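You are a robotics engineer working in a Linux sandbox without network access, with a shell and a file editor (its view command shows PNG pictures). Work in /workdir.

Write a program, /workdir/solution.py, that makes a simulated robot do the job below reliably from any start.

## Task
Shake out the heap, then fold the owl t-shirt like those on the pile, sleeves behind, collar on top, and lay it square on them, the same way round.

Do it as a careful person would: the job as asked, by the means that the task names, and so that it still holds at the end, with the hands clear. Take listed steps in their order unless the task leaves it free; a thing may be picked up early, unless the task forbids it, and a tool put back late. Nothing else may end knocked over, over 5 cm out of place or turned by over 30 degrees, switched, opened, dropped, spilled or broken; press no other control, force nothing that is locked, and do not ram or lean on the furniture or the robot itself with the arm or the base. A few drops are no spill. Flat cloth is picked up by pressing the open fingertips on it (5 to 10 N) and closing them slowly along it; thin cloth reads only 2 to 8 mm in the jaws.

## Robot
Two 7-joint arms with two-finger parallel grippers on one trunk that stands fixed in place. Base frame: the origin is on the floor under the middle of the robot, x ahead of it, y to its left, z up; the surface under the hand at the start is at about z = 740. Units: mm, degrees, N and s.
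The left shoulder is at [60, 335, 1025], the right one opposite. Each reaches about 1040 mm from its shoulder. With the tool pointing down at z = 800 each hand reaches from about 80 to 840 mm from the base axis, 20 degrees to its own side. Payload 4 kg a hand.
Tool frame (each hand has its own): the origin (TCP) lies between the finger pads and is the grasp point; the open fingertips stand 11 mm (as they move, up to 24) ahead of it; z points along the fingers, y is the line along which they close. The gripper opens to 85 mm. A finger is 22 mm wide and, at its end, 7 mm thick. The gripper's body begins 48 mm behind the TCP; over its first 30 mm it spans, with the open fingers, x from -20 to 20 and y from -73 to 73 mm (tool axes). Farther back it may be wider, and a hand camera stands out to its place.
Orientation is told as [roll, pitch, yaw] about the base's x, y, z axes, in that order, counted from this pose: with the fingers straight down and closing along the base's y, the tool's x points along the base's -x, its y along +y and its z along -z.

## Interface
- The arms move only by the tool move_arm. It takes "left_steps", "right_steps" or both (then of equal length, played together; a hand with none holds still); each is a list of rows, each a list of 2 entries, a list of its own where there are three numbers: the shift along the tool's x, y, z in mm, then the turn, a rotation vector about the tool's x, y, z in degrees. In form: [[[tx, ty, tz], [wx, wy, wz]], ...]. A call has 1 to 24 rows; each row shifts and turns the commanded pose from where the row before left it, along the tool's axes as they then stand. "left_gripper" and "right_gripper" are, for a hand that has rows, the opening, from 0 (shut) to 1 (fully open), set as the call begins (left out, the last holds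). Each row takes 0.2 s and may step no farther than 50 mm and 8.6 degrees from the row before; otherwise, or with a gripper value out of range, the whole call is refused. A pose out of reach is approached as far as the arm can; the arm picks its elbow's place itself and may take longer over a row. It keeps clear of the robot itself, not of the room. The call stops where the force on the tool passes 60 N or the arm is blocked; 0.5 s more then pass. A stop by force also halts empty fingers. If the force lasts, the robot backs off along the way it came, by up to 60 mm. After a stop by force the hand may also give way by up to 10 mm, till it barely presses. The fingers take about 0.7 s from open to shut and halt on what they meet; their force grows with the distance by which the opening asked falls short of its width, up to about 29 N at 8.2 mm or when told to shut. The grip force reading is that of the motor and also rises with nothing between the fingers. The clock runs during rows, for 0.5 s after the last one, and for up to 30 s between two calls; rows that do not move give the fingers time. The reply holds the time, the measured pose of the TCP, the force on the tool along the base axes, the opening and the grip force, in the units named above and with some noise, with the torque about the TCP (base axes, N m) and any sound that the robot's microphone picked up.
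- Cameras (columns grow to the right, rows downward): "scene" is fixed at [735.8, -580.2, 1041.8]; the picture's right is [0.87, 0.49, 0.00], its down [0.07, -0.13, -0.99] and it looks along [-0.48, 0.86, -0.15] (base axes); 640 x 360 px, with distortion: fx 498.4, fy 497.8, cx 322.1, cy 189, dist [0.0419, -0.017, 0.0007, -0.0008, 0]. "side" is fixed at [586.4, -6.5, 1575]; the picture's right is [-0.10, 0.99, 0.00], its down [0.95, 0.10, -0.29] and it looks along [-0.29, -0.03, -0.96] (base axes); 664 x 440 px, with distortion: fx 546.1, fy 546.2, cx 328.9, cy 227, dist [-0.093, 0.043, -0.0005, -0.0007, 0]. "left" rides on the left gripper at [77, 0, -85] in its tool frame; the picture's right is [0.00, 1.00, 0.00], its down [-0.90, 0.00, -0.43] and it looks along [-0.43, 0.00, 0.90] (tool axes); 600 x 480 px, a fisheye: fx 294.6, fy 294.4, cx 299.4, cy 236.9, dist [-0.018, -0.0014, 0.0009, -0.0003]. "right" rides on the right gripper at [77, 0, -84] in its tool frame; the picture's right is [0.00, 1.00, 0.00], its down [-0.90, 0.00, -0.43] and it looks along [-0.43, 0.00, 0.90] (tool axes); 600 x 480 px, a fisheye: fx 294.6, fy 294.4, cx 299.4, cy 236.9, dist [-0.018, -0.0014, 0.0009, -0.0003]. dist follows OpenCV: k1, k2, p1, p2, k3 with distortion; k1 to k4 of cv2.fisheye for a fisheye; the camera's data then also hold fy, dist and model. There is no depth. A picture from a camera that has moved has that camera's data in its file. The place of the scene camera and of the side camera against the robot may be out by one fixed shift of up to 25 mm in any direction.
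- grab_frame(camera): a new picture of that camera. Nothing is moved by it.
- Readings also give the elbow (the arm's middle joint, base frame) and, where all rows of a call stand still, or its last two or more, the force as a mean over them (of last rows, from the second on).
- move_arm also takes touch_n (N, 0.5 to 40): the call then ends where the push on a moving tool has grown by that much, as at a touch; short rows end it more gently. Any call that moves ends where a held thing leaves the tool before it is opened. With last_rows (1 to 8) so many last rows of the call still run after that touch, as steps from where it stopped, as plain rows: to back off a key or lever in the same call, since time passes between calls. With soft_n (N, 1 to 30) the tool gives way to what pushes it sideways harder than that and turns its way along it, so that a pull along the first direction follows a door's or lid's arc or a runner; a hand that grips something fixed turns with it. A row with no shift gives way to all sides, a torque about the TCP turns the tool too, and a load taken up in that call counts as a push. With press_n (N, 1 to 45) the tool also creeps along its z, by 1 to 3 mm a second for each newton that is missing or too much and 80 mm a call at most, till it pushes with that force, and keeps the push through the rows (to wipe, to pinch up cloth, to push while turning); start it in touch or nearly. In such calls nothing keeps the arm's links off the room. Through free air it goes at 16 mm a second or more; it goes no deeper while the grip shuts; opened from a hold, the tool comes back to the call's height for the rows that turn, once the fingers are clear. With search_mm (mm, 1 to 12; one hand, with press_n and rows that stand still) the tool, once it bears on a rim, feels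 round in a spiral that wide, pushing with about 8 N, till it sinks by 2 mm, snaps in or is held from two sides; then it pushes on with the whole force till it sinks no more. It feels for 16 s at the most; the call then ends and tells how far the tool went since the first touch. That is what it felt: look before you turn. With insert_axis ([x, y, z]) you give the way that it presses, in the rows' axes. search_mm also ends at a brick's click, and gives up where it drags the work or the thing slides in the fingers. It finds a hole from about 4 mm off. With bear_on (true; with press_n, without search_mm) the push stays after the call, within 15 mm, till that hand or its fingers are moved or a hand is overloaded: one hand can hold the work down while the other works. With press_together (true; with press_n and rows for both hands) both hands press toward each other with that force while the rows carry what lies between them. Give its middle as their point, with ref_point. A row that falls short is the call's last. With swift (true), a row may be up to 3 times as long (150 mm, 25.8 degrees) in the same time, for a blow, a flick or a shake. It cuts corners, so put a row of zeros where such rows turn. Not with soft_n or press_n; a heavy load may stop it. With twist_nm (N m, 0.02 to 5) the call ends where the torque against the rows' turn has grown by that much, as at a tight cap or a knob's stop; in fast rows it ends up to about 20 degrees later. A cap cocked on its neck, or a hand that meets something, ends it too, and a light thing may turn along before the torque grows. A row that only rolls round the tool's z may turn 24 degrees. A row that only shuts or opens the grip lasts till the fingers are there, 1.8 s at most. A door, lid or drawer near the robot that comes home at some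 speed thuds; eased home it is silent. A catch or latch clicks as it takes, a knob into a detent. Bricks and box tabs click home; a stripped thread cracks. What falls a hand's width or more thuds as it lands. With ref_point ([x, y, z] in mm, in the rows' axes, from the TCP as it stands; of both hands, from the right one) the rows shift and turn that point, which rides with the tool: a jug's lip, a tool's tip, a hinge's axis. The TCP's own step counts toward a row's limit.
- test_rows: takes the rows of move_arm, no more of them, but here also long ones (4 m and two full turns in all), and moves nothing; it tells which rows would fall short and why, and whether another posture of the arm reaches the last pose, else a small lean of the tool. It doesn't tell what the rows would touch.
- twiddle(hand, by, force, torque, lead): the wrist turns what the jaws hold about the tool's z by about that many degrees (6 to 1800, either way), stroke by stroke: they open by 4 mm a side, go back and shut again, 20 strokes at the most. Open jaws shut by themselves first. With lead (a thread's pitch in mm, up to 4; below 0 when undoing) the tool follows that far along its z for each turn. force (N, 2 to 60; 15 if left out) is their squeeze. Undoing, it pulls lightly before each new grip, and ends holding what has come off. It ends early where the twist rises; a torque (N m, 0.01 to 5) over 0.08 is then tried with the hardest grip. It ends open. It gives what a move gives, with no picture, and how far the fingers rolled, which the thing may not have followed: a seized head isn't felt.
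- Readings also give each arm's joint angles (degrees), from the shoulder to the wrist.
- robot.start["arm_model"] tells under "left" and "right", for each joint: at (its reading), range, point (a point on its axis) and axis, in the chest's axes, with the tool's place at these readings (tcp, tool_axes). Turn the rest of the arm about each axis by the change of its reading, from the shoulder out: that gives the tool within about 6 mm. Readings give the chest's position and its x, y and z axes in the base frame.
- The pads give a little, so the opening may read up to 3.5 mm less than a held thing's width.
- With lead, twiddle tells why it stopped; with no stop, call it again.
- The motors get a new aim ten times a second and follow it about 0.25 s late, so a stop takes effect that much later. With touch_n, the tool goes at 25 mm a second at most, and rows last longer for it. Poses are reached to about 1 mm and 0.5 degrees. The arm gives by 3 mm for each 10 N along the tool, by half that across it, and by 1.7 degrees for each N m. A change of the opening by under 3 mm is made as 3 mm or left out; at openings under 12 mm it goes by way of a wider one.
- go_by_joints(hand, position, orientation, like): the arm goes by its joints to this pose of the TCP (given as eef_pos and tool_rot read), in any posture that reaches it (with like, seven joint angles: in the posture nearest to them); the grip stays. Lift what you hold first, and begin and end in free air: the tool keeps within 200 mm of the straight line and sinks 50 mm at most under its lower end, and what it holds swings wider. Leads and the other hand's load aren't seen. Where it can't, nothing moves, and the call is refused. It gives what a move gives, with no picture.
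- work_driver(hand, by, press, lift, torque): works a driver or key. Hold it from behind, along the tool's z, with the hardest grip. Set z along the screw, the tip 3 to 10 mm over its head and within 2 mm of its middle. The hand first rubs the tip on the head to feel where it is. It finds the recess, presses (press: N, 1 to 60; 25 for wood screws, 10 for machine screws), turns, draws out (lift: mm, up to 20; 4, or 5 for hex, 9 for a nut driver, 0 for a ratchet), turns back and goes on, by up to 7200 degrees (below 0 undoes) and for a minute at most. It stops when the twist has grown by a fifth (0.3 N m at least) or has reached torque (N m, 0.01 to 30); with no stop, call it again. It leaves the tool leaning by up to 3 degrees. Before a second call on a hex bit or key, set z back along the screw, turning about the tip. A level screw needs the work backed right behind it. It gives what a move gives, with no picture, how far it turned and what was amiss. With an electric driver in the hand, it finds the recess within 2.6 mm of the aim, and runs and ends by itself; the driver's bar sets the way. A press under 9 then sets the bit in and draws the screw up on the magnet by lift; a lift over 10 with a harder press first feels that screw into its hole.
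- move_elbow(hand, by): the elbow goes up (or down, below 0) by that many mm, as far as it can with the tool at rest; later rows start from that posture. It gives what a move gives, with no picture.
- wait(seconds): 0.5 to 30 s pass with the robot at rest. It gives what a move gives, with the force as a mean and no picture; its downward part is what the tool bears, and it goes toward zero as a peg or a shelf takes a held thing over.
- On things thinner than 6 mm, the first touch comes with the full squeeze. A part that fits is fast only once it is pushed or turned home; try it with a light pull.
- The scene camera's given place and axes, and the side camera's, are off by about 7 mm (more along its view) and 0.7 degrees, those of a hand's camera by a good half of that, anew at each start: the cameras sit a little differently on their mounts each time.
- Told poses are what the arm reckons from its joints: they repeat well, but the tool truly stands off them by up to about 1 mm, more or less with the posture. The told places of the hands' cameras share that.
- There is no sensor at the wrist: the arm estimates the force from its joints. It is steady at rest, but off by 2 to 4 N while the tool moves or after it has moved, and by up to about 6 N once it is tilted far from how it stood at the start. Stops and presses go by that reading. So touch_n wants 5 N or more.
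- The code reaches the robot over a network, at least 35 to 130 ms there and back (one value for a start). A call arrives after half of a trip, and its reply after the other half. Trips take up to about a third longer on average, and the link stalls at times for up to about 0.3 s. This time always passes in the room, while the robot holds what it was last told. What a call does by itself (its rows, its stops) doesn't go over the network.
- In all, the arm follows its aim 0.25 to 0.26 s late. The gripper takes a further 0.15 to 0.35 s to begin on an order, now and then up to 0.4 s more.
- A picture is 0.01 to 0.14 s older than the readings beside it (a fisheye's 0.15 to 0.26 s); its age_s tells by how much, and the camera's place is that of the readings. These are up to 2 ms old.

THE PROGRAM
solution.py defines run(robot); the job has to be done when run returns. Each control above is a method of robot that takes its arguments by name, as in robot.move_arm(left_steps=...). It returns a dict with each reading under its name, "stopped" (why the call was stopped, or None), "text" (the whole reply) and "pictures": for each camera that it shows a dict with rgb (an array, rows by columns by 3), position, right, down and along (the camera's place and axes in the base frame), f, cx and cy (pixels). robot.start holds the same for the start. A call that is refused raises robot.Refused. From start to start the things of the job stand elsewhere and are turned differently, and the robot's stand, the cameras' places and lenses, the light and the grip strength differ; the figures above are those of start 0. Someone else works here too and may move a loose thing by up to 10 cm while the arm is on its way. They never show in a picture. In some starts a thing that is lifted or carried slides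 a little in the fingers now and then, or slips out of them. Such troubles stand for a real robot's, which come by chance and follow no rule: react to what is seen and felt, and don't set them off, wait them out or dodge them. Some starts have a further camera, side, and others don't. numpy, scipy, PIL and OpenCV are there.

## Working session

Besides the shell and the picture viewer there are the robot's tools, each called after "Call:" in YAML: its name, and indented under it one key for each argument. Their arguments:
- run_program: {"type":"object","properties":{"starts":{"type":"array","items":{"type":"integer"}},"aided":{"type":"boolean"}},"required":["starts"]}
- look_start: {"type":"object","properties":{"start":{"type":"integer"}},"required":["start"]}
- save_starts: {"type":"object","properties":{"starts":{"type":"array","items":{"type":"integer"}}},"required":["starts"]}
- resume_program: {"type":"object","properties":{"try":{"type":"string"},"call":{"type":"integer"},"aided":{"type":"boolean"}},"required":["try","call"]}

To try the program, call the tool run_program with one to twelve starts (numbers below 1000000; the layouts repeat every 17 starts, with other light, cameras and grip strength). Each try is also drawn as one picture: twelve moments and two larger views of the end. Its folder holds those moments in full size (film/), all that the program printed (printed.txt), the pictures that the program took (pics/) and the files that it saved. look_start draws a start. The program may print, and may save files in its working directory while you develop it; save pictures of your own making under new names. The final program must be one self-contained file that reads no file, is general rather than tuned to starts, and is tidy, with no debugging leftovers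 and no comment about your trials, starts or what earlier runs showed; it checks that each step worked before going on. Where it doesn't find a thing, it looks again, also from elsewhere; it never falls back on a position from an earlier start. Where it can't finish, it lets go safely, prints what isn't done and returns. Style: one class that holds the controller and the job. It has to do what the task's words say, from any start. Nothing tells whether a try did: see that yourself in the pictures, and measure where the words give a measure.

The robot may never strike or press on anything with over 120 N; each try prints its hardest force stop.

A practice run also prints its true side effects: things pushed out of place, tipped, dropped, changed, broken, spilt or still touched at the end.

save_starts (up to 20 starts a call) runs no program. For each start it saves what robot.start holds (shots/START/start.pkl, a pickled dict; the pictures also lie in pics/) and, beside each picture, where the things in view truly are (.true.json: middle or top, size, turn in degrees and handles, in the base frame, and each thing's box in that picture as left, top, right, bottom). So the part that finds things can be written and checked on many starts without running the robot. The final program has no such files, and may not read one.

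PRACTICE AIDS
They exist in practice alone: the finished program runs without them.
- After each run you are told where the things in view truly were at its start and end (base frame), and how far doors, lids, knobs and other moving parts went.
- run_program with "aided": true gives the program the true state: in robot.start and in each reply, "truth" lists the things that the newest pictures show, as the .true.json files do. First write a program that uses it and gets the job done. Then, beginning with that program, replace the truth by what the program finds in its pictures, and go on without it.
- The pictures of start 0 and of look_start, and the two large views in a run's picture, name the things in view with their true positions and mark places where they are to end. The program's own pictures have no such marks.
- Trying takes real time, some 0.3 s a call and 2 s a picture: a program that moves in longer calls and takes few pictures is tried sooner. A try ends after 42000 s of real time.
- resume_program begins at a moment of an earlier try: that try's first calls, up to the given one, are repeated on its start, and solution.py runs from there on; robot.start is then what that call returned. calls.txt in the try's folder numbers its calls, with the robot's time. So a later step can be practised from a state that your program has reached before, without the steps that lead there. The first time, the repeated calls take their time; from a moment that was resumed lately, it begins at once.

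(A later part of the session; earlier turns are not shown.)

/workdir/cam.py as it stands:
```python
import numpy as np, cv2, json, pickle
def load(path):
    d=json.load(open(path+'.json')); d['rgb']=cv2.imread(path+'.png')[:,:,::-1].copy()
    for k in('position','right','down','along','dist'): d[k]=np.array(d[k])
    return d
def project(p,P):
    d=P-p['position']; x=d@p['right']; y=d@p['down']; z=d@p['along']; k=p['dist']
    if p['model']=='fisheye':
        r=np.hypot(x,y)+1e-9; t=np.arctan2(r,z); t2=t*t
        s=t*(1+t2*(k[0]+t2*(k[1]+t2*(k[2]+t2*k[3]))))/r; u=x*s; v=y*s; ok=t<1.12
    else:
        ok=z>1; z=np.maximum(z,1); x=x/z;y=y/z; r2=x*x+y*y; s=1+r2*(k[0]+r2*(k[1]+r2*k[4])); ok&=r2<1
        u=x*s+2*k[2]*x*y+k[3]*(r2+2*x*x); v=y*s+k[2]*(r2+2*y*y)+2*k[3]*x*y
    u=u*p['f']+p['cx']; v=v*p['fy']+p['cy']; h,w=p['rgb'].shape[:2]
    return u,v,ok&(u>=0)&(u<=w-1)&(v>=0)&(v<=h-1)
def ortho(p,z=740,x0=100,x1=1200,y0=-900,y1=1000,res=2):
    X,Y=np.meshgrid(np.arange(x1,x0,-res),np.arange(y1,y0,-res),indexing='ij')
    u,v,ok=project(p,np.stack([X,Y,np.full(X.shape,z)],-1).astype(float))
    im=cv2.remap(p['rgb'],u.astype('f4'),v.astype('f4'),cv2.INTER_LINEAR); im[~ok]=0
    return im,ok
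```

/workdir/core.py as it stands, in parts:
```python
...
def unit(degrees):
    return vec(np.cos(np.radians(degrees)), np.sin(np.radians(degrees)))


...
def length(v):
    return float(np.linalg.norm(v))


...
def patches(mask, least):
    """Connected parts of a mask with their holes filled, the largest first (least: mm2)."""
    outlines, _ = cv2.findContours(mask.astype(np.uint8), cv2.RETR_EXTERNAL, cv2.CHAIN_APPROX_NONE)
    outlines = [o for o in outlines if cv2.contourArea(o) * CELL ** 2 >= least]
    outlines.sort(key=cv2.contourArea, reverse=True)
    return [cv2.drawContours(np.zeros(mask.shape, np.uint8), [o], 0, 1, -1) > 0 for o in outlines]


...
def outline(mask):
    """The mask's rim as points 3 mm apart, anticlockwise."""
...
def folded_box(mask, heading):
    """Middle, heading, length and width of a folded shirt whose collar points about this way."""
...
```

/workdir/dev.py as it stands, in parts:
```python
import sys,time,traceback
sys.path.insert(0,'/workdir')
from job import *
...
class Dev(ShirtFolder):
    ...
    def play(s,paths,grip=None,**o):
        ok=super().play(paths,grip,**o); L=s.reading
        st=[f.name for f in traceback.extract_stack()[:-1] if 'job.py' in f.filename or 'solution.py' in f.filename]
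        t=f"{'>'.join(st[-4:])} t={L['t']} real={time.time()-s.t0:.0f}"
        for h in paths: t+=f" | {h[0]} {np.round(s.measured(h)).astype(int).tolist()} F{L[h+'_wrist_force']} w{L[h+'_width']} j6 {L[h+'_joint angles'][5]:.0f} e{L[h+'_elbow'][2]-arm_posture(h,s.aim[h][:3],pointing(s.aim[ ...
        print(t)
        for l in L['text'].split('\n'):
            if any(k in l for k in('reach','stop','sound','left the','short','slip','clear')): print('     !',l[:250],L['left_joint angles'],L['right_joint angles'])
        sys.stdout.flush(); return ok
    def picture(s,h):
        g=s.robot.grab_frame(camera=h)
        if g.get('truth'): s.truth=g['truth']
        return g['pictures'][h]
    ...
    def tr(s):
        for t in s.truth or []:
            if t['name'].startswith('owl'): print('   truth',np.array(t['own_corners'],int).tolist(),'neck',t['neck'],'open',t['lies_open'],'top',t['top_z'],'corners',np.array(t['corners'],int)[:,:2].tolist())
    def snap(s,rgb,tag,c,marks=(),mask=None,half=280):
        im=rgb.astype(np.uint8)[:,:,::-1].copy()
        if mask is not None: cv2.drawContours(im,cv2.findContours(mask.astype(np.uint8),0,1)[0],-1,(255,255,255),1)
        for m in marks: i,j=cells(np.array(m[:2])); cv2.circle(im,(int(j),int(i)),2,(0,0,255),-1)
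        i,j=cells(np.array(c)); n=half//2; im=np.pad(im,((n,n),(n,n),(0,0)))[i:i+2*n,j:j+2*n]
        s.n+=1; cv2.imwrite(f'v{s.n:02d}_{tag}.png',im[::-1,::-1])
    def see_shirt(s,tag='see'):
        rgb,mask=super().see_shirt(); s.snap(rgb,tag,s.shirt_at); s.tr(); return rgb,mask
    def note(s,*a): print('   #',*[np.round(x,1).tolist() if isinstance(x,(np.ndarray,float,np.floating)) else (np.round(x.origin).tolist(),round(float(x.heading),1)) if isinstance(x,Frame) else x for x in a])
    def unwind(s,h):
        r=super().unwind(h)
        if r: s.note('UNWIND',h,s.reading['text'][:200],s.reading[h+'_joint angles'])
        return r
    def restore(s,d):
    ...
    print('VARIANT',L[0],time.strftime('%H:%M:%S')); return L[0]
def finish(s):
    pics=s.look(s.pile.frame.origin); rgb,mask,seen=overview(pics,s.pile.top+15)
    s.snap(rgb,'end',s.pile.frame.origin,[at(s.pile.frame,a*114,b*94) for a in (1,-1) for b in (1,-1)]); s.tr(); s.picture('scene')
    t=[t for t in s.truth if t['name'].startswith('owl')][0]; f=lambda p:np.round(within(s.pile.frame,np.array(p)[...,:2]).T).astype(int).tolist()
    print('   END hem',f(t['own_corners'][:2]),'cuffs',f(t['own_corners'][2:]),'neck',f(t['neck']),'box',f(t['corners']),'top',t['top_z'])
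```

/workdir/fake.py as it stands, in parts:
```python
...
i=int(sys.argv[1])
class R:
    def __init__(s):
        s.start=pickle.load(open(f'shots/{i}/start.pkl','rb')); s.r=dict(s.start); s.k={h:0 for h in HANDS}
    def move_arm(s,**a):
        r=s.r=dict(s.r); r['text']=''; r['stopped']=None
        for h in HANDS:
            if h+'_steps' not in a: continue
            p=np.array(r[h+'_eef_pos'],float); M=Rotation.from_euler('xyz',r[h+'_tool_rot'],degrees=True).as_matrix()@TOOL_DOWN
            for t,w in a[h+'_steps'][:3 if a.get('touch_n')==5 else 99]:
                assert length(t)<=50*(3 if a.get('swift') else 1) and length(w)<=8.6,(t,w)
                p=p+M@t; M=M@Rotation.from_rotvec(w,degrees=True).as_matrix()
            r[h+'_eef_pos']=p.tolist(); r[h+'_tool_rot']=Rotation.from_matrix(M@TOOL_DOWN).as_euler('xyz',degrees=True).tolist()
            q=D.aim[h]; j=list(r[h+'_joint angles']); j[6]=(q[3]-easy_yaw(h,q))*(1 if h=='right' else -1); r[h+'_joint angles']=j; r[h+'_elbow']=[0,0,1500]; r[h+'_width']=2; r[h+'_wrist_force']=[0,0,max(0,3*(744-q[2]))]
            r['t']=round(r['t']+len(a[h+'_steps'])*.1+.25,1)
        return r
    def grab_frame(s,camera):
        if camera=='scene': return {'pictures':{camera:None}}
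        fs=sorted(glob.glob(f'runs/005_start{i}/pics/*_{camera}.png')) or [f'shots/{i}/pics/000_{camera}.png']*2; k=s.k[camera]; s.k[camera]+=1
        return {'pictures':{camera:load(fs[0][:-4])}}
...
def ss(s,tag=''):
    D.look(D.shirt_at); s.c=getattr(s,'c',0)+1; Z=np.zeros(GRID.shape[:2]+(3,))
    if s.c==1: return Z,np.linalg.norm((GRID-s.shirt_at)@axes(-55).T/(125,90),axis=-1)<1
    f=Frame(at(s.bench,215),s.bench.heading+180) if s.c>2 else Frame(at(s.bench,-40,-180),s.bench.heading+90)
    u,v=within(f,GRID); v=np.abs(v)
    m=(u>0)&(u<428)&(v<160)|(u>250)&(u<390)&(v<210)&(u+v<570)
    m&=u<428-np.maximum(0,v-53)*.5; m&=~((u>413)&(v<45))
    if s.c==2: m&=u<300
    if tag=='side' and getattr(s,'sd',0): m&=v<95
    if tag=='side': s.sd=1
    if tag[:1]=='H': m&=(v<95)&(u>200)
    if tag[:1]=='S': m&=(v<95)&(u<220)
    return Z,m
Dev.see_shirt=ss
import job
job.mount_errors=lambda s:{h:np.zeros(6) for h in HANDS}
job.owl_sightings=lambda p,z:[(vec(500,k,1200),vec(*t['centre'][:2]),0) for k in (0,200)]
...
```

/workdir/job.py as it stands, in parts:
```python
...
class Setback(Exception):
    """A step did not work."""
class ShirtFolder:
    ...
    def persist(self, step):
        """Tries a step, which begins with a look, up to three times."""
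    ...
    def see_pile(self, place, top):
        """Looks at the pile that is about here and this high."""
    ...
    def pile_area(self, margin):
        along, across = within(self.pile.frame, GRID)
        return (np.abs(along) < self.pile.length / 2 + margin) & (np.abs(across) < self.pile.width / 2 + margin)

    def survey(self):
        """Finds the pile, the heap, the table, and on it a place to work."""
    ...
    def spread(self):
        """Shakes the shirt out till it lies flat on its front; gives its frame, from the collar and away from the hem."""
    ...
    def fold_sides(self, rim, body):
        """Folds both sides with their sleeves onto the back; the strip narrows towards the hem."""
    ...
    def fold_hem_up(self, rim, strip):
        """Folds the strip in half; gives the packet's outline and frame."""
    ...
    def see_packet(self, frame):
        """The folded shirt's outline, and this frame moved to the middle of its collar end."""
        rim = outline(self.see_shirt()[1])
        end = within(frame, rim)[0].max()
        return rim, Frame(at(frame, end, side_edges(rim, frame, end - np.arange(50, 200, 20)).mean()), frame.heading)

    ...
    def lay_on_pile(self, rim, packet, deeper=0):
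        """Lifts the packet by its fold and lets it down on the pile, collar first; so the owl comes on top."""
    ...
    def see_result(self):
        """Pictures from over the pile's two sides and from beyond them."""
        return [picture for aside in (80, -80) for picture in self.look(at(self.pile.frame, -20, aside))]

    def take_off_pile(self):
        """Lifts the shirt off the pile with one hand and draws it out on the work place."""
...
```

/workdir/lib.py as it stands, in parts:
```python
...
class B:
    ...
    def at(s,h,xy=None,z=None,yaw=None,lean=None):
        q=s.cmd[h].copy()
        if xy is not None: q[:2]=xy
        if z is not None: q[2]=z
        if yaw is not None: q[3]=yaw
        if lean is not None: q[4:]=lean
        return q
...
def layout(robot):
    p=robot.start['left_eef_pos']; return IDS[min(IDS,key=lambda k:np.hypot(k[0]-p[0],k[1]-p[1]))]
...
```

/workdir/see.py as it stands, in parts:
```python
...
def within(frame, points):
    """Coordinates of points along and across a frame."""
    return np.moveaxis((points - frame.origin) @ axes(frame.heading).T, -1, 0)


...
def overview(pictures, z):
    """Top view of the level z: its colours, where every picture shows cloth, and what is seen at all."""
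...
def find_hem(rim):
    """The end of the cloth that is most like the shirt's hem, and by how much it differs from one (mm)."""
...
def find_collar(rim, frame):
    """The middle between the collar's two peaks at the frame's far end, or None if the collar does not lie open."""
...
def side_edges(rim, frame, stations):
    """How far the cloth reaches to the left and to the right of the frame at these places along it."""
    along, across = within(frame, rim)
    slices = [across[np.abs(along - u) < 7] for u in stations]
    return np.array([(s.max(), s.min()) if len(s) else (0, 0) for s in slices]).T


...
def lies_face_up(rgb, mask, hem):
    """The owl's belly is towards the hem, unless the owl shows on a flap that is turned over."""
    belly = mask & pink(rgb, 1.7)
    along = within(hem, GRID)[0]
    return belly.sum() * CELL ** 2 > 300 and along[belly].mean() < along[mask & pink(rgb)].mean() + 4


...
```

```bash
cd /workdir && python - <<'EOF'
p='dev.py'; s=open(p).read()
s=s.replace("""j6 {L[h+'_joint angles'][5]:.0f} e""","""j1 {L[h+'_joint angles'][0]:.0f} j2 {L[h+'_joint angles'][1]:.0f} j6 {L[h+'_joint angles'][5]:.0f} e""")
s=s.replace("""        r=super().unwind(h)
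        if r: s.note('UNWIND',h,s.reading['text'][:200],s.reading[h+'_joint angles'])
        return r""","""        a=s.reading[h+'_joint angles']; super().unwind(h); s.note('UNWIND',h,a,s.reading[h+'_joint angles'],s.reading['stopped'])
    def put_down(s):
        print('   PUTDOWN',repr(sys.exc_info()[1])); super().put_down()""")
s=s.replace("""    def see_shirt(s,tag='see'):
        rgb,mask=super().see_shirt(); s.snap(rgb,tag,s.shirt_at); s.tr(); return rgb,mask""","""    def see_shirt(s,tag=None):
        tag=tag or [f.name for f in traceback.extract_stack()[:-1] if not f.name.startswith('see_')][-1]
        rgb,mask=super().see_shirt(); s.snap(rgb,tag,s.shirt_at); s.tr()
        if tag=='spread':
            rim=outline(mask); m,hem=find_hem(rim); n=find_collar(rim,hem) if hem else None
            s.note('hem',round(min(m,999)),hem,hem and lies_face_up(rgb,mask,hem),None if n is None else length(n-hem.origin),'area',int(mask.sum()*4))
        return rgb,mask
    def widths(s,tag,rim,f,us=(-380,-300,-220,-140,-60)):
        n=find_collar(rim,f); a=within(f,rim)[0]; s.note(tag,f,*np.round(side_edges(rim,f,us)).astype(int),'len',round(np.ptp(a)),'collar',n is not None and within(f,n))""")
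s=s[:s.index('def finish(s)')]+'''def finish(s,tag='end'):
    pics=s.see_result(); rgb,mask,seen=overview(pics[1:3],s.pile.top+15)
    s.snap(rgb,tag,s.pile.frame.origin,[at(s.pile.frame,a*114,b*94) for a in (1,-1) for b in (1,-1)]); s.tr()
    T=[t for t in s.truth or [] if t['name'].startswith('owl')]; f=lambda p:np.round(within(s.pile.frame,np.array(p)[...,:2]).T).astype(int).tolist()
    for t in T: print('   END hem',f(t['own_corners'][:2]),'cuffs',f(t['own_corners'][2:]),'neck',f(t['neck']),'box',f(t['corners']),'top',t['top_z'])
    import pickle; pickle.dump((pics,s.pile,s.truth),open(f'{tag}.pkl','wb'))
    return pics
'''
open(p,'w').write(s)
p='fake.py'; s=open(p).read()
s=s.replace("r[h+'_width']=2;","r[h+'_width']=max(2,85*a.get(h+'_gripper',r[h+'_width']/85));").replace("class R:\n","class R:\n    class Refused(Exception): pass\n")
s=s.replace("""    if tag=='side' and getattr(s,'sd',0): m&=v<95
    if tag=='side': s.sd=1
    if tag[:1]=='H': m&=(v<95)&(u>200)
    if tag[:1]=='S': m&=(v<95)&(u<220)
""","""    w=within(f,GRID)[1]
    if s.c>=4: m&=(w>-80)|(u>150)
    if s.c>=5: m&=w>-95
    if s.c>=6: m&=(w<80)|(u>150)
    if s.c>=7: m&=w<95
    if s.c>=8: m&=u>200
    if s.c>=10: raise Setback('fake over')
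""")
s=s.replace("job.mount_errors=","job.lies_face_up=dev.lies_face_up=lambda *a:False\njob.mount_errors=")
open(p,'w').write(s)
EOF
cat > solution.py <<'EOF'
import sys; sys.path.insert(0,'/workdir')
from dev import *
def run(robot):
    s=Dev(robot); L=layout(robot)
    k={1:(0,35,0),2:(1,0,1),3:(2,35,1),4:(0,35,0),5:(1,35,0),6:(2,0,0),7:(0,0,1),8:(1,0,0),9:(2,0,0),11:(0,0,1),13:(1,35,1),15:(2,35,0)}.get(L,(0,0,0))
    s.V=((19,4,26),(27,5,32),(15,8,22))[k[0]]; s.LEAN=k[1]; print('VARIANT',L,s.V,k)
    try:
        s.survey(); s.note('pile',*s.pile,'bench',s.bench)
        rim,body=s.spread(); s.widths('flat',rim,body)
        rim,strip=s.fold_sides(rim,body); s.widths('strip',rim,strip)
        rim,pk=s.fold_hem_up(rim,strip); s.widths('packet',rim,pk,(-190,-140,-90,-50))
        s.pile=s.see_pile(s.pile.frame.origin,s.pile.top); s.note('pile',*s.pile,'bench',s.bench)
        s.persist(lambda:s.lay_on_pile(*s.see_packet(pk)))
        pics=finish(s)
        if k[2]:
            s.take_off_pile(); s.spread()
        else:
            m=overview(pics,s.pile.top+18)[1]&s.pile_area(40); p=patches(m,10000)[0]; rim=outline(p)
            c,h,l,w=folded_box(p,s.pile.frame.heading); s.note('box',within(s.pile.frame,c),h-s.pile.frame.heading,l,w)
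            s.lay_on_pile(rim,Frame(c+l/2*unit(h),h)); finish(s,'relay')
    except Setback as e:
        print('SETBACK',e); s.picture('scene')
    except Exception: traceback.print_exc(file=sys.stdout)
    print('\n'*3+' '*3000)
EOF
mkdir -p /tmp/fk; for i in 1 6 11 15; do (python fake.py $i > /tmp/fk/$i.txt 2>&1 &) ; done; sleep 45; for i in 1 6 11 15; do echo == $i; grep -vE "real=" /tmp/fk/$i.txt | cut -c1-200 | grep -v '^ *$'; done; grep lay_on /tmp/fk/1.txt | cut -c1-220 | head -12; rm -f *.pkl
```

```text
== 1
VARIANT 1 (19, 4, 26) (0, 35, 0)
owl [ 564. -610.] 785.0000000000078
   # pile ([564.0, -610.0], -12.0) 788 225 188 bench ([650.0, -90.0], 0.0)
   plan cost 46 cpu 1.0 {'right': [688, -363, 742, 215, 0, 0], 'left': [554, -178, 742, 38, 2, 1]}
   plan cost 39 cpu 1.0 {'right': [688, -363, 742, 215, 0, 0], 'left': [554, -178, 742, 218, 2, 1]}
   plan cost 325 cpu 0.7 {'right': [461, -255, 742, 90, 0, 0], 'left': [759, -257, 752, 90, 0, -60]}
   # flat ([439.0, -90.0], -179.8) [159, 159, 158, 208, 188] [-157, -159, -160, -210, -185] len 426 collar [0.0, 0.0]
   plan cost 47 cpu 0.2 {'right': [844, 58, 748, 180, 36, 0]}
   plan cost 0 cpu 0.2 {'left': [550, 110, 742, 180, 0, 0]}
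   plan cost 29 cpu 0.2 {'right': [846, -238, 746, 180, 22, 0]}
   plan cost 0 cpu 0.3 {'right': [551, -288, 742, 180, 0, 0]}
   # strip ([439.0, -90.0], -180.0) [78, 78, 94, 94, 94] [-80, -80, -94, -94, -94] len 426 collar [-0.0, 0.1]
   plan cost 121 cpu 0.2 {'right': [852, -155, 746, 225, 16, 16], 'left': [852, -23, 748, 135, 23, -23]}
   # packet ([438.0, -90.0], -180.0) [94, 94, 94, 94] [-94, -94, -94, -94] len 226 collar [-0.2, 0.3]
owl [ 564. -610.] 788
   # pile ([564.0, -610.0], -12.0) 788 225 188 bench ([650.0, -90.0], 0.0)
   plan cost 469 cpu 0.7 {'right': [652, -162, 746, 248, 0, 0], 'left': [652, -18, 756, 90, 0, -60]}
   # box [10.0, 19.8] 11.1 155.9 123.0
   plan cost 315 cpu 0.7 {'left': [468, -511, 804, 89, -1, -60], 'right': [448, -642, 797, 111, 5, -13]}
== 6
VARIANT 6 (15, 8, 22) (2, 0, 0)
owl [449. 108.] 785.0000000000002
   # pile ([449.0, 108.0], 5.0) 788 225 188 bench ([530.0, -230.0], 20.0)
   plan cost 666 cpu 0.8 {'left': [554, 449, 744, 196, -8, -2], 'right': [422, 635, 752, 214, 50, 33]}
   plan cost 75 cpu 0.5 {'right': [554, 449, 750, 218, 35, 27], 'left': [422, 635, 742, 214, 0, 0]}
   plan cost 67 cpu 0.4 {'right': [408, -451, 742, 110, 0, 0], 'left': [691, -349, 750, 110, 16, -45]}
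   # flat ([331.0, -303.0], -159.9) [159, 159, 159, 209, 188] [-159, -159, -159, -209, -186] len 427 collar [0.0, 0.0]
   plan cost 0 cpu 0.2 {'right': [662, -23, 742, 200, 0, 0]}
   plan cost 0 cpu 0.2 {'right': [368, -77, 742, 200, 0, 0]}
   plan cost 0 cpu 0.2 {'right': [764, -304, 742, 200, 0, 0]}
   plan cost 0 cpu 0.2 {'right': [505, -451, 742, 200, 0, 0]}
   # strip ([331.0, -303.0], -159.9) [80, 79, 94, 94, 94] [-79, -79, -94, -94, -94] len 427 collar [0.0, 0.1]
   plan cost 44 cpu 0.4 {'right': [742, -223, 742, 110, 0, 0], 'left': [697, -99, 747, 110, 9, -24]}
   # packet ([331.0, -303.0], -159.9) [94, 94, 94, 94] [-94, -94, -94, -94] len 227 collar [-0.7, 0.1]
owl [449. 108.] 788
   # pile ([449.0, 108.0], 5.0) 788 225 188 bench ([530.0, -230.0], 20.0)
   plan cost 38 cpu 0.7 {'right': [557, -297, 747, 110, -2, 6], 'left': [507, -161, 747, 110, 1, -4]}
   # box [19.0, 22.8] 1.3 171.8 85.5
   plan cost 27 cpu 0.7 {'left': [341, 158, 794, 276, 0, 0], 'right': [353, 27, 794, 96, 0, 2]}
== 11
VARIANT 11 (19, 4, 26) (0, 0, 1)
owl [ 458. -437.] 784.999999999997
   # pile ([458.0, -437.0], -4.0) 788 225 188 bench ([460.0, 0.0], 0.0)
   plan cost 44 cpu 0.8 {'right': [572, -213, 742, 238, 0, 0], 'left': [439, -27, 742, 216, 0, 0]}
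   plan cost 42 cpu 1.3 {'right': [572, -213, 742, 216, 0, 0], 'left': [439, -27, 745, 36, -13, -10]}
   plan cost 15 cpu 0.6 {'right': [271, -165, 742, 90, 0, -2], 'left': [569, -167, 742, 90, 0, -2]}
   # flat ([249.0, -0.0], -179.8) [159, 159, 158, 208, 188] [-157, -159, -160, -210, -185] len 426 collar [0.0, 0.0]
   plan cost 0 cpu 0.2 {'left': [654, 148, 742, 180, 0, 0]}
   plan cost 0 cpu 0.2 {'right': [360, 200, 742, 180, 0, 0]}
   plan cost 0 cpu 0.2 {'right': [656, -148, 742, 180, 0, 0]}
   plan cost 0 cpu 0.3 {'left': [361, -198, 742, 180, 0, 0]}
   # strip ([249.0, -0.0], -180.0) [78, 78, 94, 94, 94] [-80, -80, -94, -94, -94] len 426 collar [-0.0, 0.1]
   plan cost 34 cpu 0.4 {'right': [662, -65, 742, 90, 0, 0], 'left': [662, 67, 742, 270, 0, 0]}
   # packet ([248.0, -0.0], -180.0) [94, 94, 94, 94] [-94, -94, -94, -94] len 226 collar [-0.2, 0.3]
owl [ 458. -437.] 788
   # pile ([458.0, -437.0], -4.0) 788 225 188 bench ([460.0, 0.0], 0.0)
   plan cost 77 cpu 0.4 {'right': [462, -72, 746, 90, 0, 0], 'left': [462, 72, 753, 112, 16, -39]}
   plan cost 5 cpu 0.1 {'right': [488, -439, 792, 176, 0, 0]}
SETBACK fake over
== 15
VARIANT 15 (15, 8, 22) (2, 35, 0)
owl [ 433. -478.] 784.9999999999932
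   # pile ([433.0, -478.0], -15.0) 788 225 188 bench ([460.0, 0.0], 0.0)
   plan cost 43 cpu 0.8 {'right': [543, -257, 742, 239, 0, 0], 'left': [407, -73, 742, 218, 0, 0]}
   plan cost 43 cpu 1.3 {'right': [543, -257, 742, 217, 0, 0], 'left': [407, -73, 743, 173, 4, 0]}
   plan cost 15 cpu 0.8 {'right': [271, -165, 742, 90, 0, -2], 'left': [569, -167, 742, 90, 0, -2]}
   # flat ([249.0, -0.0], -179.8) [159, 159, 158, 208, 188] [-157, -159, -160, -210, -185] len 426 collar [0.0, 0.0]
   plan cost 0 cpu 0.2 {'left': [654, 148, 742, 180, 0, 0]}
   plan cost 0 cpu 0.2 {'left': [360, 200, 742, 180, 0, 0]}
   plan cost 0 cpu 0.2 {'right': [656, -148, 742, 180, 0, 0]}
   plan cost 0 cpu 0.3 {'left': [361, -198, 742, 180, 0, 0]}
   # strip ([249.0, -0.0], -180.0) [78, 78, 94, 94, 94] [-80, -80, -94, -94, -94] len 426 collar [-0.0, 0.1]
   plan cost 34 cpu 0.6 {'right': [662, -65, 742, 90, 0, 0], 'left': [662, 67, 742, 270, 0, 0]}
   # packet ([248.0, -0.0], -180.0) [94, 94, 94, 94] [-94, -94, -94, -94] len 226 collar [-0.2, 0.3]
owl [ 433. -478.] 788
   # pile ([433.0, -478.0], -15.0) 788 225 188 bench ([460.0, 0.0], 0.0)
   plan cost 95 cpu 0.5 {'right': [462, -72, 746, 270, 0, 0], 'left': [462, 72, 756, 90, 0, -60]}
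   # box [-6.0, 7.2] 0.2 199.7 167.7
   plan cost 96 cpu 0.3 {'left': [365, -384, 804, 75, -15, -58], 'right': [330, -511, 794, 75, 0, 0]}
lay_on_pile>pinch>travel>move t=125.9 real=7 | l [652, -18, 866, 90, 0, -60] F[0, 0, 0] w40.0 j1 21 j2 36 j6 99 e258 | r [652, -162, 856, 248, 0, 0] F[0, 0, 0] w40.0 j1 45 j2 24 j6 79 e203
<lambda>>lay_on_pile>pinch>move t=126.5 real=7 | r [652, -162, 816, 248, 0, 0] F[0, 0, 0] w40.0 j1 45 j2 24 j6 79 e216 | l [652, -18, 826, 90, 0, -60] F[0, 0, 0] w40.0 j1 21 j2 36 j6 99 e283
persist><lambda>>lay_on_pile>pinch t=128.6 real=7 | r [652, -162, 746, 248, 0, 0] F[0, 0, 0] w40.0 j1 45 j2 24 j6 79 e247 | l [652, -18, 756, 90, 0, -60] F[0, 0, 0] w40.0 j1 21 j2 36 j6 99 e334
<lambda>>lay_on_pile>pinch>move t=129.2 real=7 | r [652, -162, 743, 248, 0, 0] F[0, 0, np.float64(2.7749999999998636)] w40.0 j1 45 j2 24 j6 79 e249 | l [652, -18, 753, 90, 0, -60] F[0, 0, 0] w40.0 j1 21 j2 36 j6 99 e336
<lambda>>lay_on_pile>pinch>move t=129.8 real=7 | r [652, -162, 741, 248, 0, 0] F[0, 0, np.float64(7.80375000000015)] w40.0 j1 45 j2 24 j6 79 e250 | l [652, -18, 750, 90, 0, -60] F[0, 0, 0] w40.0 j1 21 j2 36 j6 99 e338
<lambda>>lay_on_pile>pinch>move t=130.5 real=7 | r [652, -162, 742, 248, 0, 0] F[0, 0, np.float64(6.043687500000033)] w40.0 j1 45 j2 24 j6 79 e249 | l [652, -18, 747, 90, 0, -60] F[0, 0, 0] w40.0 j1 21 j2 36 j6 99 e341
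<lambda>>lay_on_pile>pinch>move t=131.2 real=7 | r [652, -162, 742, 248, 0, 0] F[0, 0, np.float64(6.65970937499992)] w40.0 j1 45 j2 24 j6 79 e249 | l [652, -18, 744, 90, 0, -60] F[0, 0, np.float64(0.5211616751129213)] w4
<lambda>>lay_on_pile>pinch>move t=131.8 real=7 | r [652, -162, 742, 248, 0, 0] F[0, 0, np.float64(6.444101718750062)] w40.0 j1 45 j2 24 j6 79 e249 | l [652, -18, 741, 90, 0, -60] F[0, 0, np.float64(8.59259341371046)] w40
<lambda>>lay_on_pile>pinch>stay t=132.5 real=7 | r [652, -162, 742, 248, 0, 0] F[0, 0, np.float64(6.444101718750062)] w2 j1 45 j2 24 j6 79 e249 | l [652, -18, 741, 90, 0, -60] F[0, 0, np.float64(8.59259341371046)] w2 j1 
persist><lambda>>lay_on_pile>move t=139.5 real=7 | r [643, -700, 1063, 236, 34, -7] F[0, 0, 0] w2 j1 45 j2 24 j6 79 e106 | l [658, -538, 1073, 78, 52, -75] F[0, 0, 0] w2 j1 21 j2 36 j6 99 e393
persist><lambda>>lay_on_pile>stay t=141.3 real=7 | r [643, -700, 1063, 236, 34, -7] F[0, 0, 0] w2 j1 45 j2 24 j6 79 e106 | l [658, -538, 1073, 78, 52, -75] F[0, 0, 0] w2 j1 21 j2 36 j6 99 e393
persist><lambda>>lay_on_pile>move t=145.1 real=7 | r [472, -664, 810, 236, 0, 0] F[0, 0, 0] w2 j1 45 j2 24 j6 79 e161 | l [502, -523, 825, 78, 0, -68] F[0, 0, 0] w2 j1 21 j2 36 j6 99 e423
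```

Call:
run_program:
  starts: [18,19,20,21,22,23,24,25,26,28,30,32]
  aided: true

```text
start 18: the program ran to its end; ended at 453 s after 239 calls; force stops 0; side effects: none; picture: runs/013_start18/film.png
truly, at the start (base frame, mm): owl t-shirt middle [620.0, -271.0, 772.0], its own corners (two of the hem, then the upper outer ends) [[699.0, -266.0, 741.0], [627.0, -275.0, 741.0], [570.0, -173.0, 741.0], [676.0, -348.0, 741.0]], the middle of its top edge [536.0, -249.0, 745.0], 20% lying open; folded t-shirt middle [564.0, -610.0, 777.0], turned -102.0 degrees; folded t-shirt middle [574.0, -612.0, 756.0], turned -105.0 degrees; pressing mat middle [570.0, -607.0, 743.0], turned -103.0 degrees
truly, at the end (base frame, mm): owl t-shirt middle [642.0, -92.0, 744.0], its own corners (two of the hem, then the upper outer ends) [[862.0, 72.0, 747.0], [868.0, -240.0, 742.0], [531.0, -259.0, 741.0], [526.0, 74.0, 741.0]], the middle of its top edge [442.0, -103.0, 742.0], 94% lying open

start 19: the program ran to its end; ended at 276 s after 155 calls; force stops 0; side effects: none; picture: runs/013_start19/film.png
truly, at the start (base frame, mm): owl t-shirt middle [509.0, 179.0, 772.0], its own corners (two of the hem, then the upper outer ends) [[587.0, 196.0, 741.0], [517.0, 176.0, 741.0], [445.0, 268.0, 741.0], [576.0, 111.0, 741.0]], the middle of its top edge [423.0, 188.0, 745.0], 21% lying open; folded t-shirt middle [468.0, -236.0, 777.0], turned -115.0 degrees; folded t-shirt middle [477.0, -232.0, 756.0], turned -118.0 degrees; pressing mat middle [475.0, -234.0, 743.0], turned -116.0 degrees
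truly, at the end (base frame, mm): owl t-shirt middle [478.0, -223.0, 797.0], its own corners (two of the hem, then the upper outer ends) [[565.0, -170.0, 787.0], [513.0, -319.0, 790.0], [521.0, -256.0, 801.0], [569.0, -168.0, 779.0]], the middle of its top edge [578.0, -288.0, 770.0], 35% lying open; folded t-shirt middle [468.0, -235.0, 777.0], turned -115.0 degrees; tree layer middle [576.0, -515.0, 799.0], turned -90.0 degrees; folded t-shirt middle [477.0, -232.0, 756.0], turned -118.0 degrees

start 20: the program ran to its end; ended at 332 s after 187 calls; force stops 0; side effects: none; picture: runs/013_start20/film.png
truly, at the start (base frame, mm): owl t-shirt middle [615.0, -39.0, 772.0], its own corners (two of the hem, then the upper outer ends) [[694.0, -51.0, 741.0], [621.0, -44.0, 741.0], [586.0, 67.0, 741.0], [654.0, -126.0, 741.0]], the middle of its top edge [538.0, -1.0, 745.0], 20% lying open; folded t-shirt middle [604.0, -254.0, 777.0], turned -107.0 degrees; folded t-shirt middle [613.0, -253.0, 756.0], turned -110.0 degrees; pressing mat middle [610.0, -252.0, 743.0], turned -108.0 degrees
truly, at the end (base frame, mm): owl t-shirt middle [617.0, -243.0, 795.0], its own corners (two of the hem, then the upper outer ends) [[714.0, -192.0, 762.0], [563.0, -362.0, 759.0], [643.0, -378.0, 790.0], [710.0, -236.0, 791.0]], the middle of its top edge [733.0, -259.0, 781.0], 38% lying open; folded t-shirt middle [602.0, -256.0, 777.0], turned -108.0 degrees; folded t-shirt middle [612.0, -254.0, 756.0], turned -111.0 degrees; tree layer middle [676.0, -615.0, 799.0], turned -90.0 degrees

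start 21: the program ran to its end; ended at 316 s after 160 calls; force stops 0; side effects: none; picture: runs/013_start21/film.png
truly, at the start (base frame, mm): owl t-shirt middle [672.0, 290.0, 772.0], its own corners (two of the hem, then the upper outer ends) [[751.0, 297.0, 741.0], [679.0, 287.0, 741.0], [619.0, 387.0, 741.0], [730.0, 215.0, 741.0]], the middle of its top edge [588.0, 309.0, 745.0], 21% lying open; folded t-shirt middle [633.0, -27.0, 777.0], turned -90.0 degrees; folded t-shirt middle [643.0, -24.0, 756.0], turned -93.0 degrees; pressing mat middle [638.0, -22.0, 743.0], turned -92.0 degrees
truly, at the end (base frame, mm): owl t-shirt middle [678.0, 425.0, 746.0], its own corners (two of the hem, then the upper outer ends) [[484.0, 276.0, 742.0], [782.0, 202.0, 753.0], [910.0, 455.0, 749.0], [477.0, 567.0, 741.0]], the middle of its top edge [672.0, 444.0, 742.0], 71% lying open

start 22: the program ran to its end; ended at 509 s after 256 calls; force stops 0; side effects: none; picture: runs/013_start22/film.png
truly, at the start (base frame, mm): owl t-shirt middle [550.0, -50.0, 772.0], its own corners (two of the hem, then the upper outer ends) [[629.0, -49.0, 741.0], [556.0, -54.0, 741.0], [504.0, 51.0, 741.0], [602.0, -129.0, 741.0]], the middle of its top edge [467.0, -24.0, 745.0], 21% lying open; folded t-shirt middle [561.0, -474.0, 777.0], turned -71.0 degrees; folded t-shirt middle [570.0, -464.0, 756.0], turned -74.0 degrees; pressing mat middle [565.0, -468.0, 743.0], turned -73.0 degrees
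truly, at the end (base frame, mm): owl t-shirt middle [590.0, -5.0, 745.0], its own corners (two of the hem, then the upper outer ends) [[815.0, 124.0, 742.0], [810.0, -157.0, 758.0], [495.0, -152.0, 741.0], [511.0, 131.0, 747.0]], the middle of its top edge [392.0, 10.0, 742.0], 86% lying open

start 23: the program ran to its end; ended at 18 s after 13 calls; force stops 0; side effects: none; picture: runs/013_start23/film.png
truly, at the start (base frame, mm): owl t-shirt middle [481.0, 536.0, 772.0], its own corners (two of the hem, then the upper outer ends) [[556.0, 510.0, 741.0], [485.0, 530.0, 741.0], [472.0, 646.0, 741.0], [503.0, 444.0, 741.0]], the middle of its top edge [411.0, 588.0, 745.0], 20% lying open; folded t-shirt middle [448.0, 109.0, 777.0], turned -85.0 degrees; folded t-shirt middle [461.0, 116.0, 756.0], turned -87.0 degrees; pressing mat middle [453.0, 114.0, 743.0], turned -86.0 degrees; tree layer middle [576.0, -115.0, 799.0], turned -90.0 degrees; battery light bar middle [529.0, -115.0, 757.0], turned -90.0 degrees; scalloped mount middle [624.0, -115.0, 799.0], turned -90.0 degrees; grass layer middle [674.0, -115.0, 799.0], turned -90.0 degrees
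truly, at the end (base frame, mm): owl t-shirt middle [481.0, 536.0, 772.0], its own corners (two of the hem, then the upper outer ends) [[556.0, 510.0, 741.0], [485.0, 530.0, 741.0], [472.0, 646.0, 741.0], [503.0, 444.0, 741.0]], the middle of its top edge [411.0, 588.0, 745.0], 20% lying open; folded t-shirt middle [448.0, 109.0, 777.0], turned -85.0 degrees; folded t-shirt middle [461.0, 116.0, 756.0], turned -87.0 degrees; pressing mat middle [453.0, 114.0, 743.0], turned -86.0 degrees

start 24: the program ran to its end; ended at 537 s after 267 calls; force stops 0; side effects: none; picture: runs/013_start24/film.png
truly, at the start (base frame, mm): owl t-shirt middle [523.0, 38.0, 772.0], its own corners (two of the hem, then the upper outer ends) [[598.0, 10.0, 741.0], [528.0, 32.0, 741.0], [518.0, 148.0, 741.0], [542.0, -55.0, 741.0]], the middle of its top edge [456.0, 93.0, 745.0], 20% lying open; folded t-shirt middle [547.0, -360.0, 777.0], turned -67.0 degrees; folded t-shirt middle [555.0, -353.0, 756.0], turned -70.0 degrees; pressing mat middle [550.0, -354.0, 743.0], turned -68.0 degrees
truly, at the end (base frame, mm): owl t-shirt middle [631.0, -10.0, 744.0], its own corners (two of the hem, then the upper outer ends) [[818.0, 193.0, 742.0], [789.0, -95.0, 741.0], [570.0, -148.0, 741.0], [476.0, 192.0, 750.0]], the middle of its top edge [444.0, -62.0, 742.0], 88% lying open

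start 25: the program ran to its end; ended at 286 s after 156 calls; force stops 0; side effects: none; picture: runs/013_start25/film.png
truly, at the start (base frame, mm): owl t-shirt middle [444.0, -59.0, 772.0], its own corners (two of the hem, then the upper outer ends) [[523.0, -53.0, 741.0], [451.0, -63.0, 741.0], [393.0, 39.0, 741.0], [500.0, -135.0, 741.0]], the middle of its top edge [360.0, -38.0, 745.0], 21% lying open; folded t-shirt middle [404.0, -343.0, 777.0], turned -80.0 degrees; folded t-shirt middle [415.0, -331.0, 756.0], turned -82.0 degrees; pressing mat middle [408.0, -337.0, 743.0], turned -81.0 degrees
truly, at the end (base frame, mm): owl t-shirt middle [408.0, -346.0, 800.0], its own corners (two of the hem, then the upper outer ends) [[428.0, -308.0, 790.0], [464.0, -371.0, 794.0], [485.0, -408.0, 788.0], [439.0, -302.0, 794.0]], the middle of its top edge [523.0, -323.0, 766.0], 33% lying open; folded t-shirt middle [403.0, -343.0, 777.0], turned -80.0 degrees; folded t-shirt middle [415.0, -331.0, 756.0], turned -82.0 degrees; pressing mat middle [408.0, -338.0, 743.0], turned -81.0 degrees

start 26: the program ran to its end; ended at 285 s after 157 calls; force stops 0; side effects: none; picture: runs/013_start26/film.png
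truly, at the start (base frame, mm): owl t-shirt middle [494.0, -11.0, 772.0], its own corners (two of the hem, then the upper outer ends) [[572.0, 4.0, 741.0], [502.0, -14.0, 741.0], [431.0, 79.0, 741.0], [560.0, -80.0, 741.0]], the middle of its top edge [408.0, -1.0, 745.0], 21% lying open; folded t-shirt middle [408.0, -265.0, 777.0], turned -96.0 degrees; folded t-shirt middle [418.0, -267.0, 756.0], turned -99.0 degrees; pressing mat middle [413.0, -261.0, 743.0], turned -97.0 degrees
truly, at the end (base frame, mm): owl t-shirt middle [421.0, -264.0, 799.0], its own corners (two of the hem, then the upper outer ends) [[476.0, -217.0, 794.0], [452.0, -365.0, 781.0], [481.0, -342.0, 796.0], [474.0, -212.0, 801.0]], the middle of its top edge [532.0, -267.0, 759.0], 35% lying open; folded t-shirt middle [408.0, -265.0, 777.0], turned -96.0 degrees; folded t-shirt middle [418.0, -268.0, 756.0], turned -98.0 degrees; pressing mat middle [413.0, -261.0, 743.0], turned -97.0 degrees

start 28: the program ran to its end; ended at 286 s after 161 calls; force stops 0; side effects: none; picture: runs/013_start28/film.png
truly, at the start (base frame, mm): owl t-shirt middle [506.0, -124.0, 772.0], its own corners (two of the hem, then the upper outer ends) [[584.0, -112.0, 741.0], [513.0, -127.0, 741.0], [447.0, -31.0, 741.0], [568.0, -196.0, 741.0]], the middle of its top edge [420.0, -110.0, 745.0], 21% lying open; folded t-shirt middle [458.0, -437.0, 777.0], turned -94.0 degrees; folded t-shirt middle [468.0, -438.0, 756.0], turned -97.0 degrees; pressing mat middle [464.0, -433.0, 743.0], turned -95.0 degrees
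truly, at the end (base frame, mm): owl t-shirt middle [459.0, -434.0, 800.0], its own corners (two of the hem, then the upper outer ends) [[507.0, -417.0, 793.0], [511.0, -458.0, 790.0], [503.0, -479.0, 797.0], [521.0, -428.0, 797.0]], the middle of its top edge [579.0, -452.0, 772.0], 32% lying open; folded t-shirt middle [458.0, -437.0, 777.0], turned -94.0 degrees; folded t-shirt middle [468.0, -438.0, 756.0], turned -97.0 degrees; pressing mat middle [464.0, -433.0, 743.0], turned -95.0 degrees

start 30: the program ran to its end; ended at 274 s after 157 calls; force stops 0; side effects: none; picture: runs/013_start30/film.png
truly, at the start (base frame, mm): owl t-shirt middle [518.0, -98.0, 772.0], its own corners (two of the hem, then the upper outer ends) [[596.0, -83.0, 741.0], [525.0, -100.0, 741.0], [456.0, -6.0, 741.0], [583.0, -167.0, 741.0]], the middle of its top edge [432.0, -86.0, 745.0], 21% lying open; folded t-shirt middle [506.0, -343.0, 777.0], turned -108.0 degrees; folded t-shirt middle [515.0, -341.0, 756.0], turned -110.0 degrees; pressing mat middle [512.0, -340.0, 743.0], turned -109.0 degrees
truly, at the end (base frame, mm): owl t-shirt middle [507.0, -342.0, 800.0], its own corners (two of the hem, then the upper outer ends) [[575.0, -322.0, 790.0], [539.0, -406.0, 791.0], [549.0, -396.0, 801.0], [595.0, -336.0, 789.0]], the middle of its top edge [619.0, -391.0, 773.0], 34% lying open; folded t-shirt middle [505.0, -343.0, 777.0], turned -108.0 degrees; folded t-shirt middle [515.0, -341.0, 756.0], turned -110.0 degrees; tree layer middle [576.0, -665.0, 799.0], turned -90.0 degrees

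start 32: the program ran to its end; ended at 400 s after 220 calls; force stops 0; side effects: none; picture: runs/013_start32/film.png
truly, at the start (base frame, mm): owl t-shirt middle [473.0, -165.0, 772.0], its own corners (two of the hem, then the upper outer ends) [[552.0, -175.0, 741.0], [479.0, -170.0, 741.0], [442.0, -59.0, 741.0], [514.0, -251.0, 741.0]], the middle of its top edge [395.0, -128.0, 745.0], 20% lying open; folded t-shirt middle [433.0, -478.0, 777.0], turned -105.0 degrees; folded t-shirt middle [442.0, -478.0, 756.0], turned -107.0 degrees; pressing mat middle [439.0, -475.0, 743.0], turned -106.0 degrees; tree layer middle [526.0, -765.0, 799.0], turned -90.0 degrees; scalloped mount middle [574.0, -765.0, 799.0], turned -90.0 degrees; battery light bar middle [479.0, -765.0, 757.0], turned -90.0 degrees; grass layer middle [625.0, -765.0, 799.0], turned -90.0 degrees; sky layer middle [670.0, -765.0, 799.0], turned -90.0 degrees
truly, at the end (base frame, mm): owl t-shirt middle [450.0, -11.0, 744.0], its own corners (two of the hem, then the upper outer ends) [[672.0, 144.0, 742.0], [670.0, -157.0, 743.0], [376.0, -194.0, 748.0], [377.0, 167.0, 741.0]], the middle of its top edge [253.0, -19.0, 742.0], 92% lying open
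```

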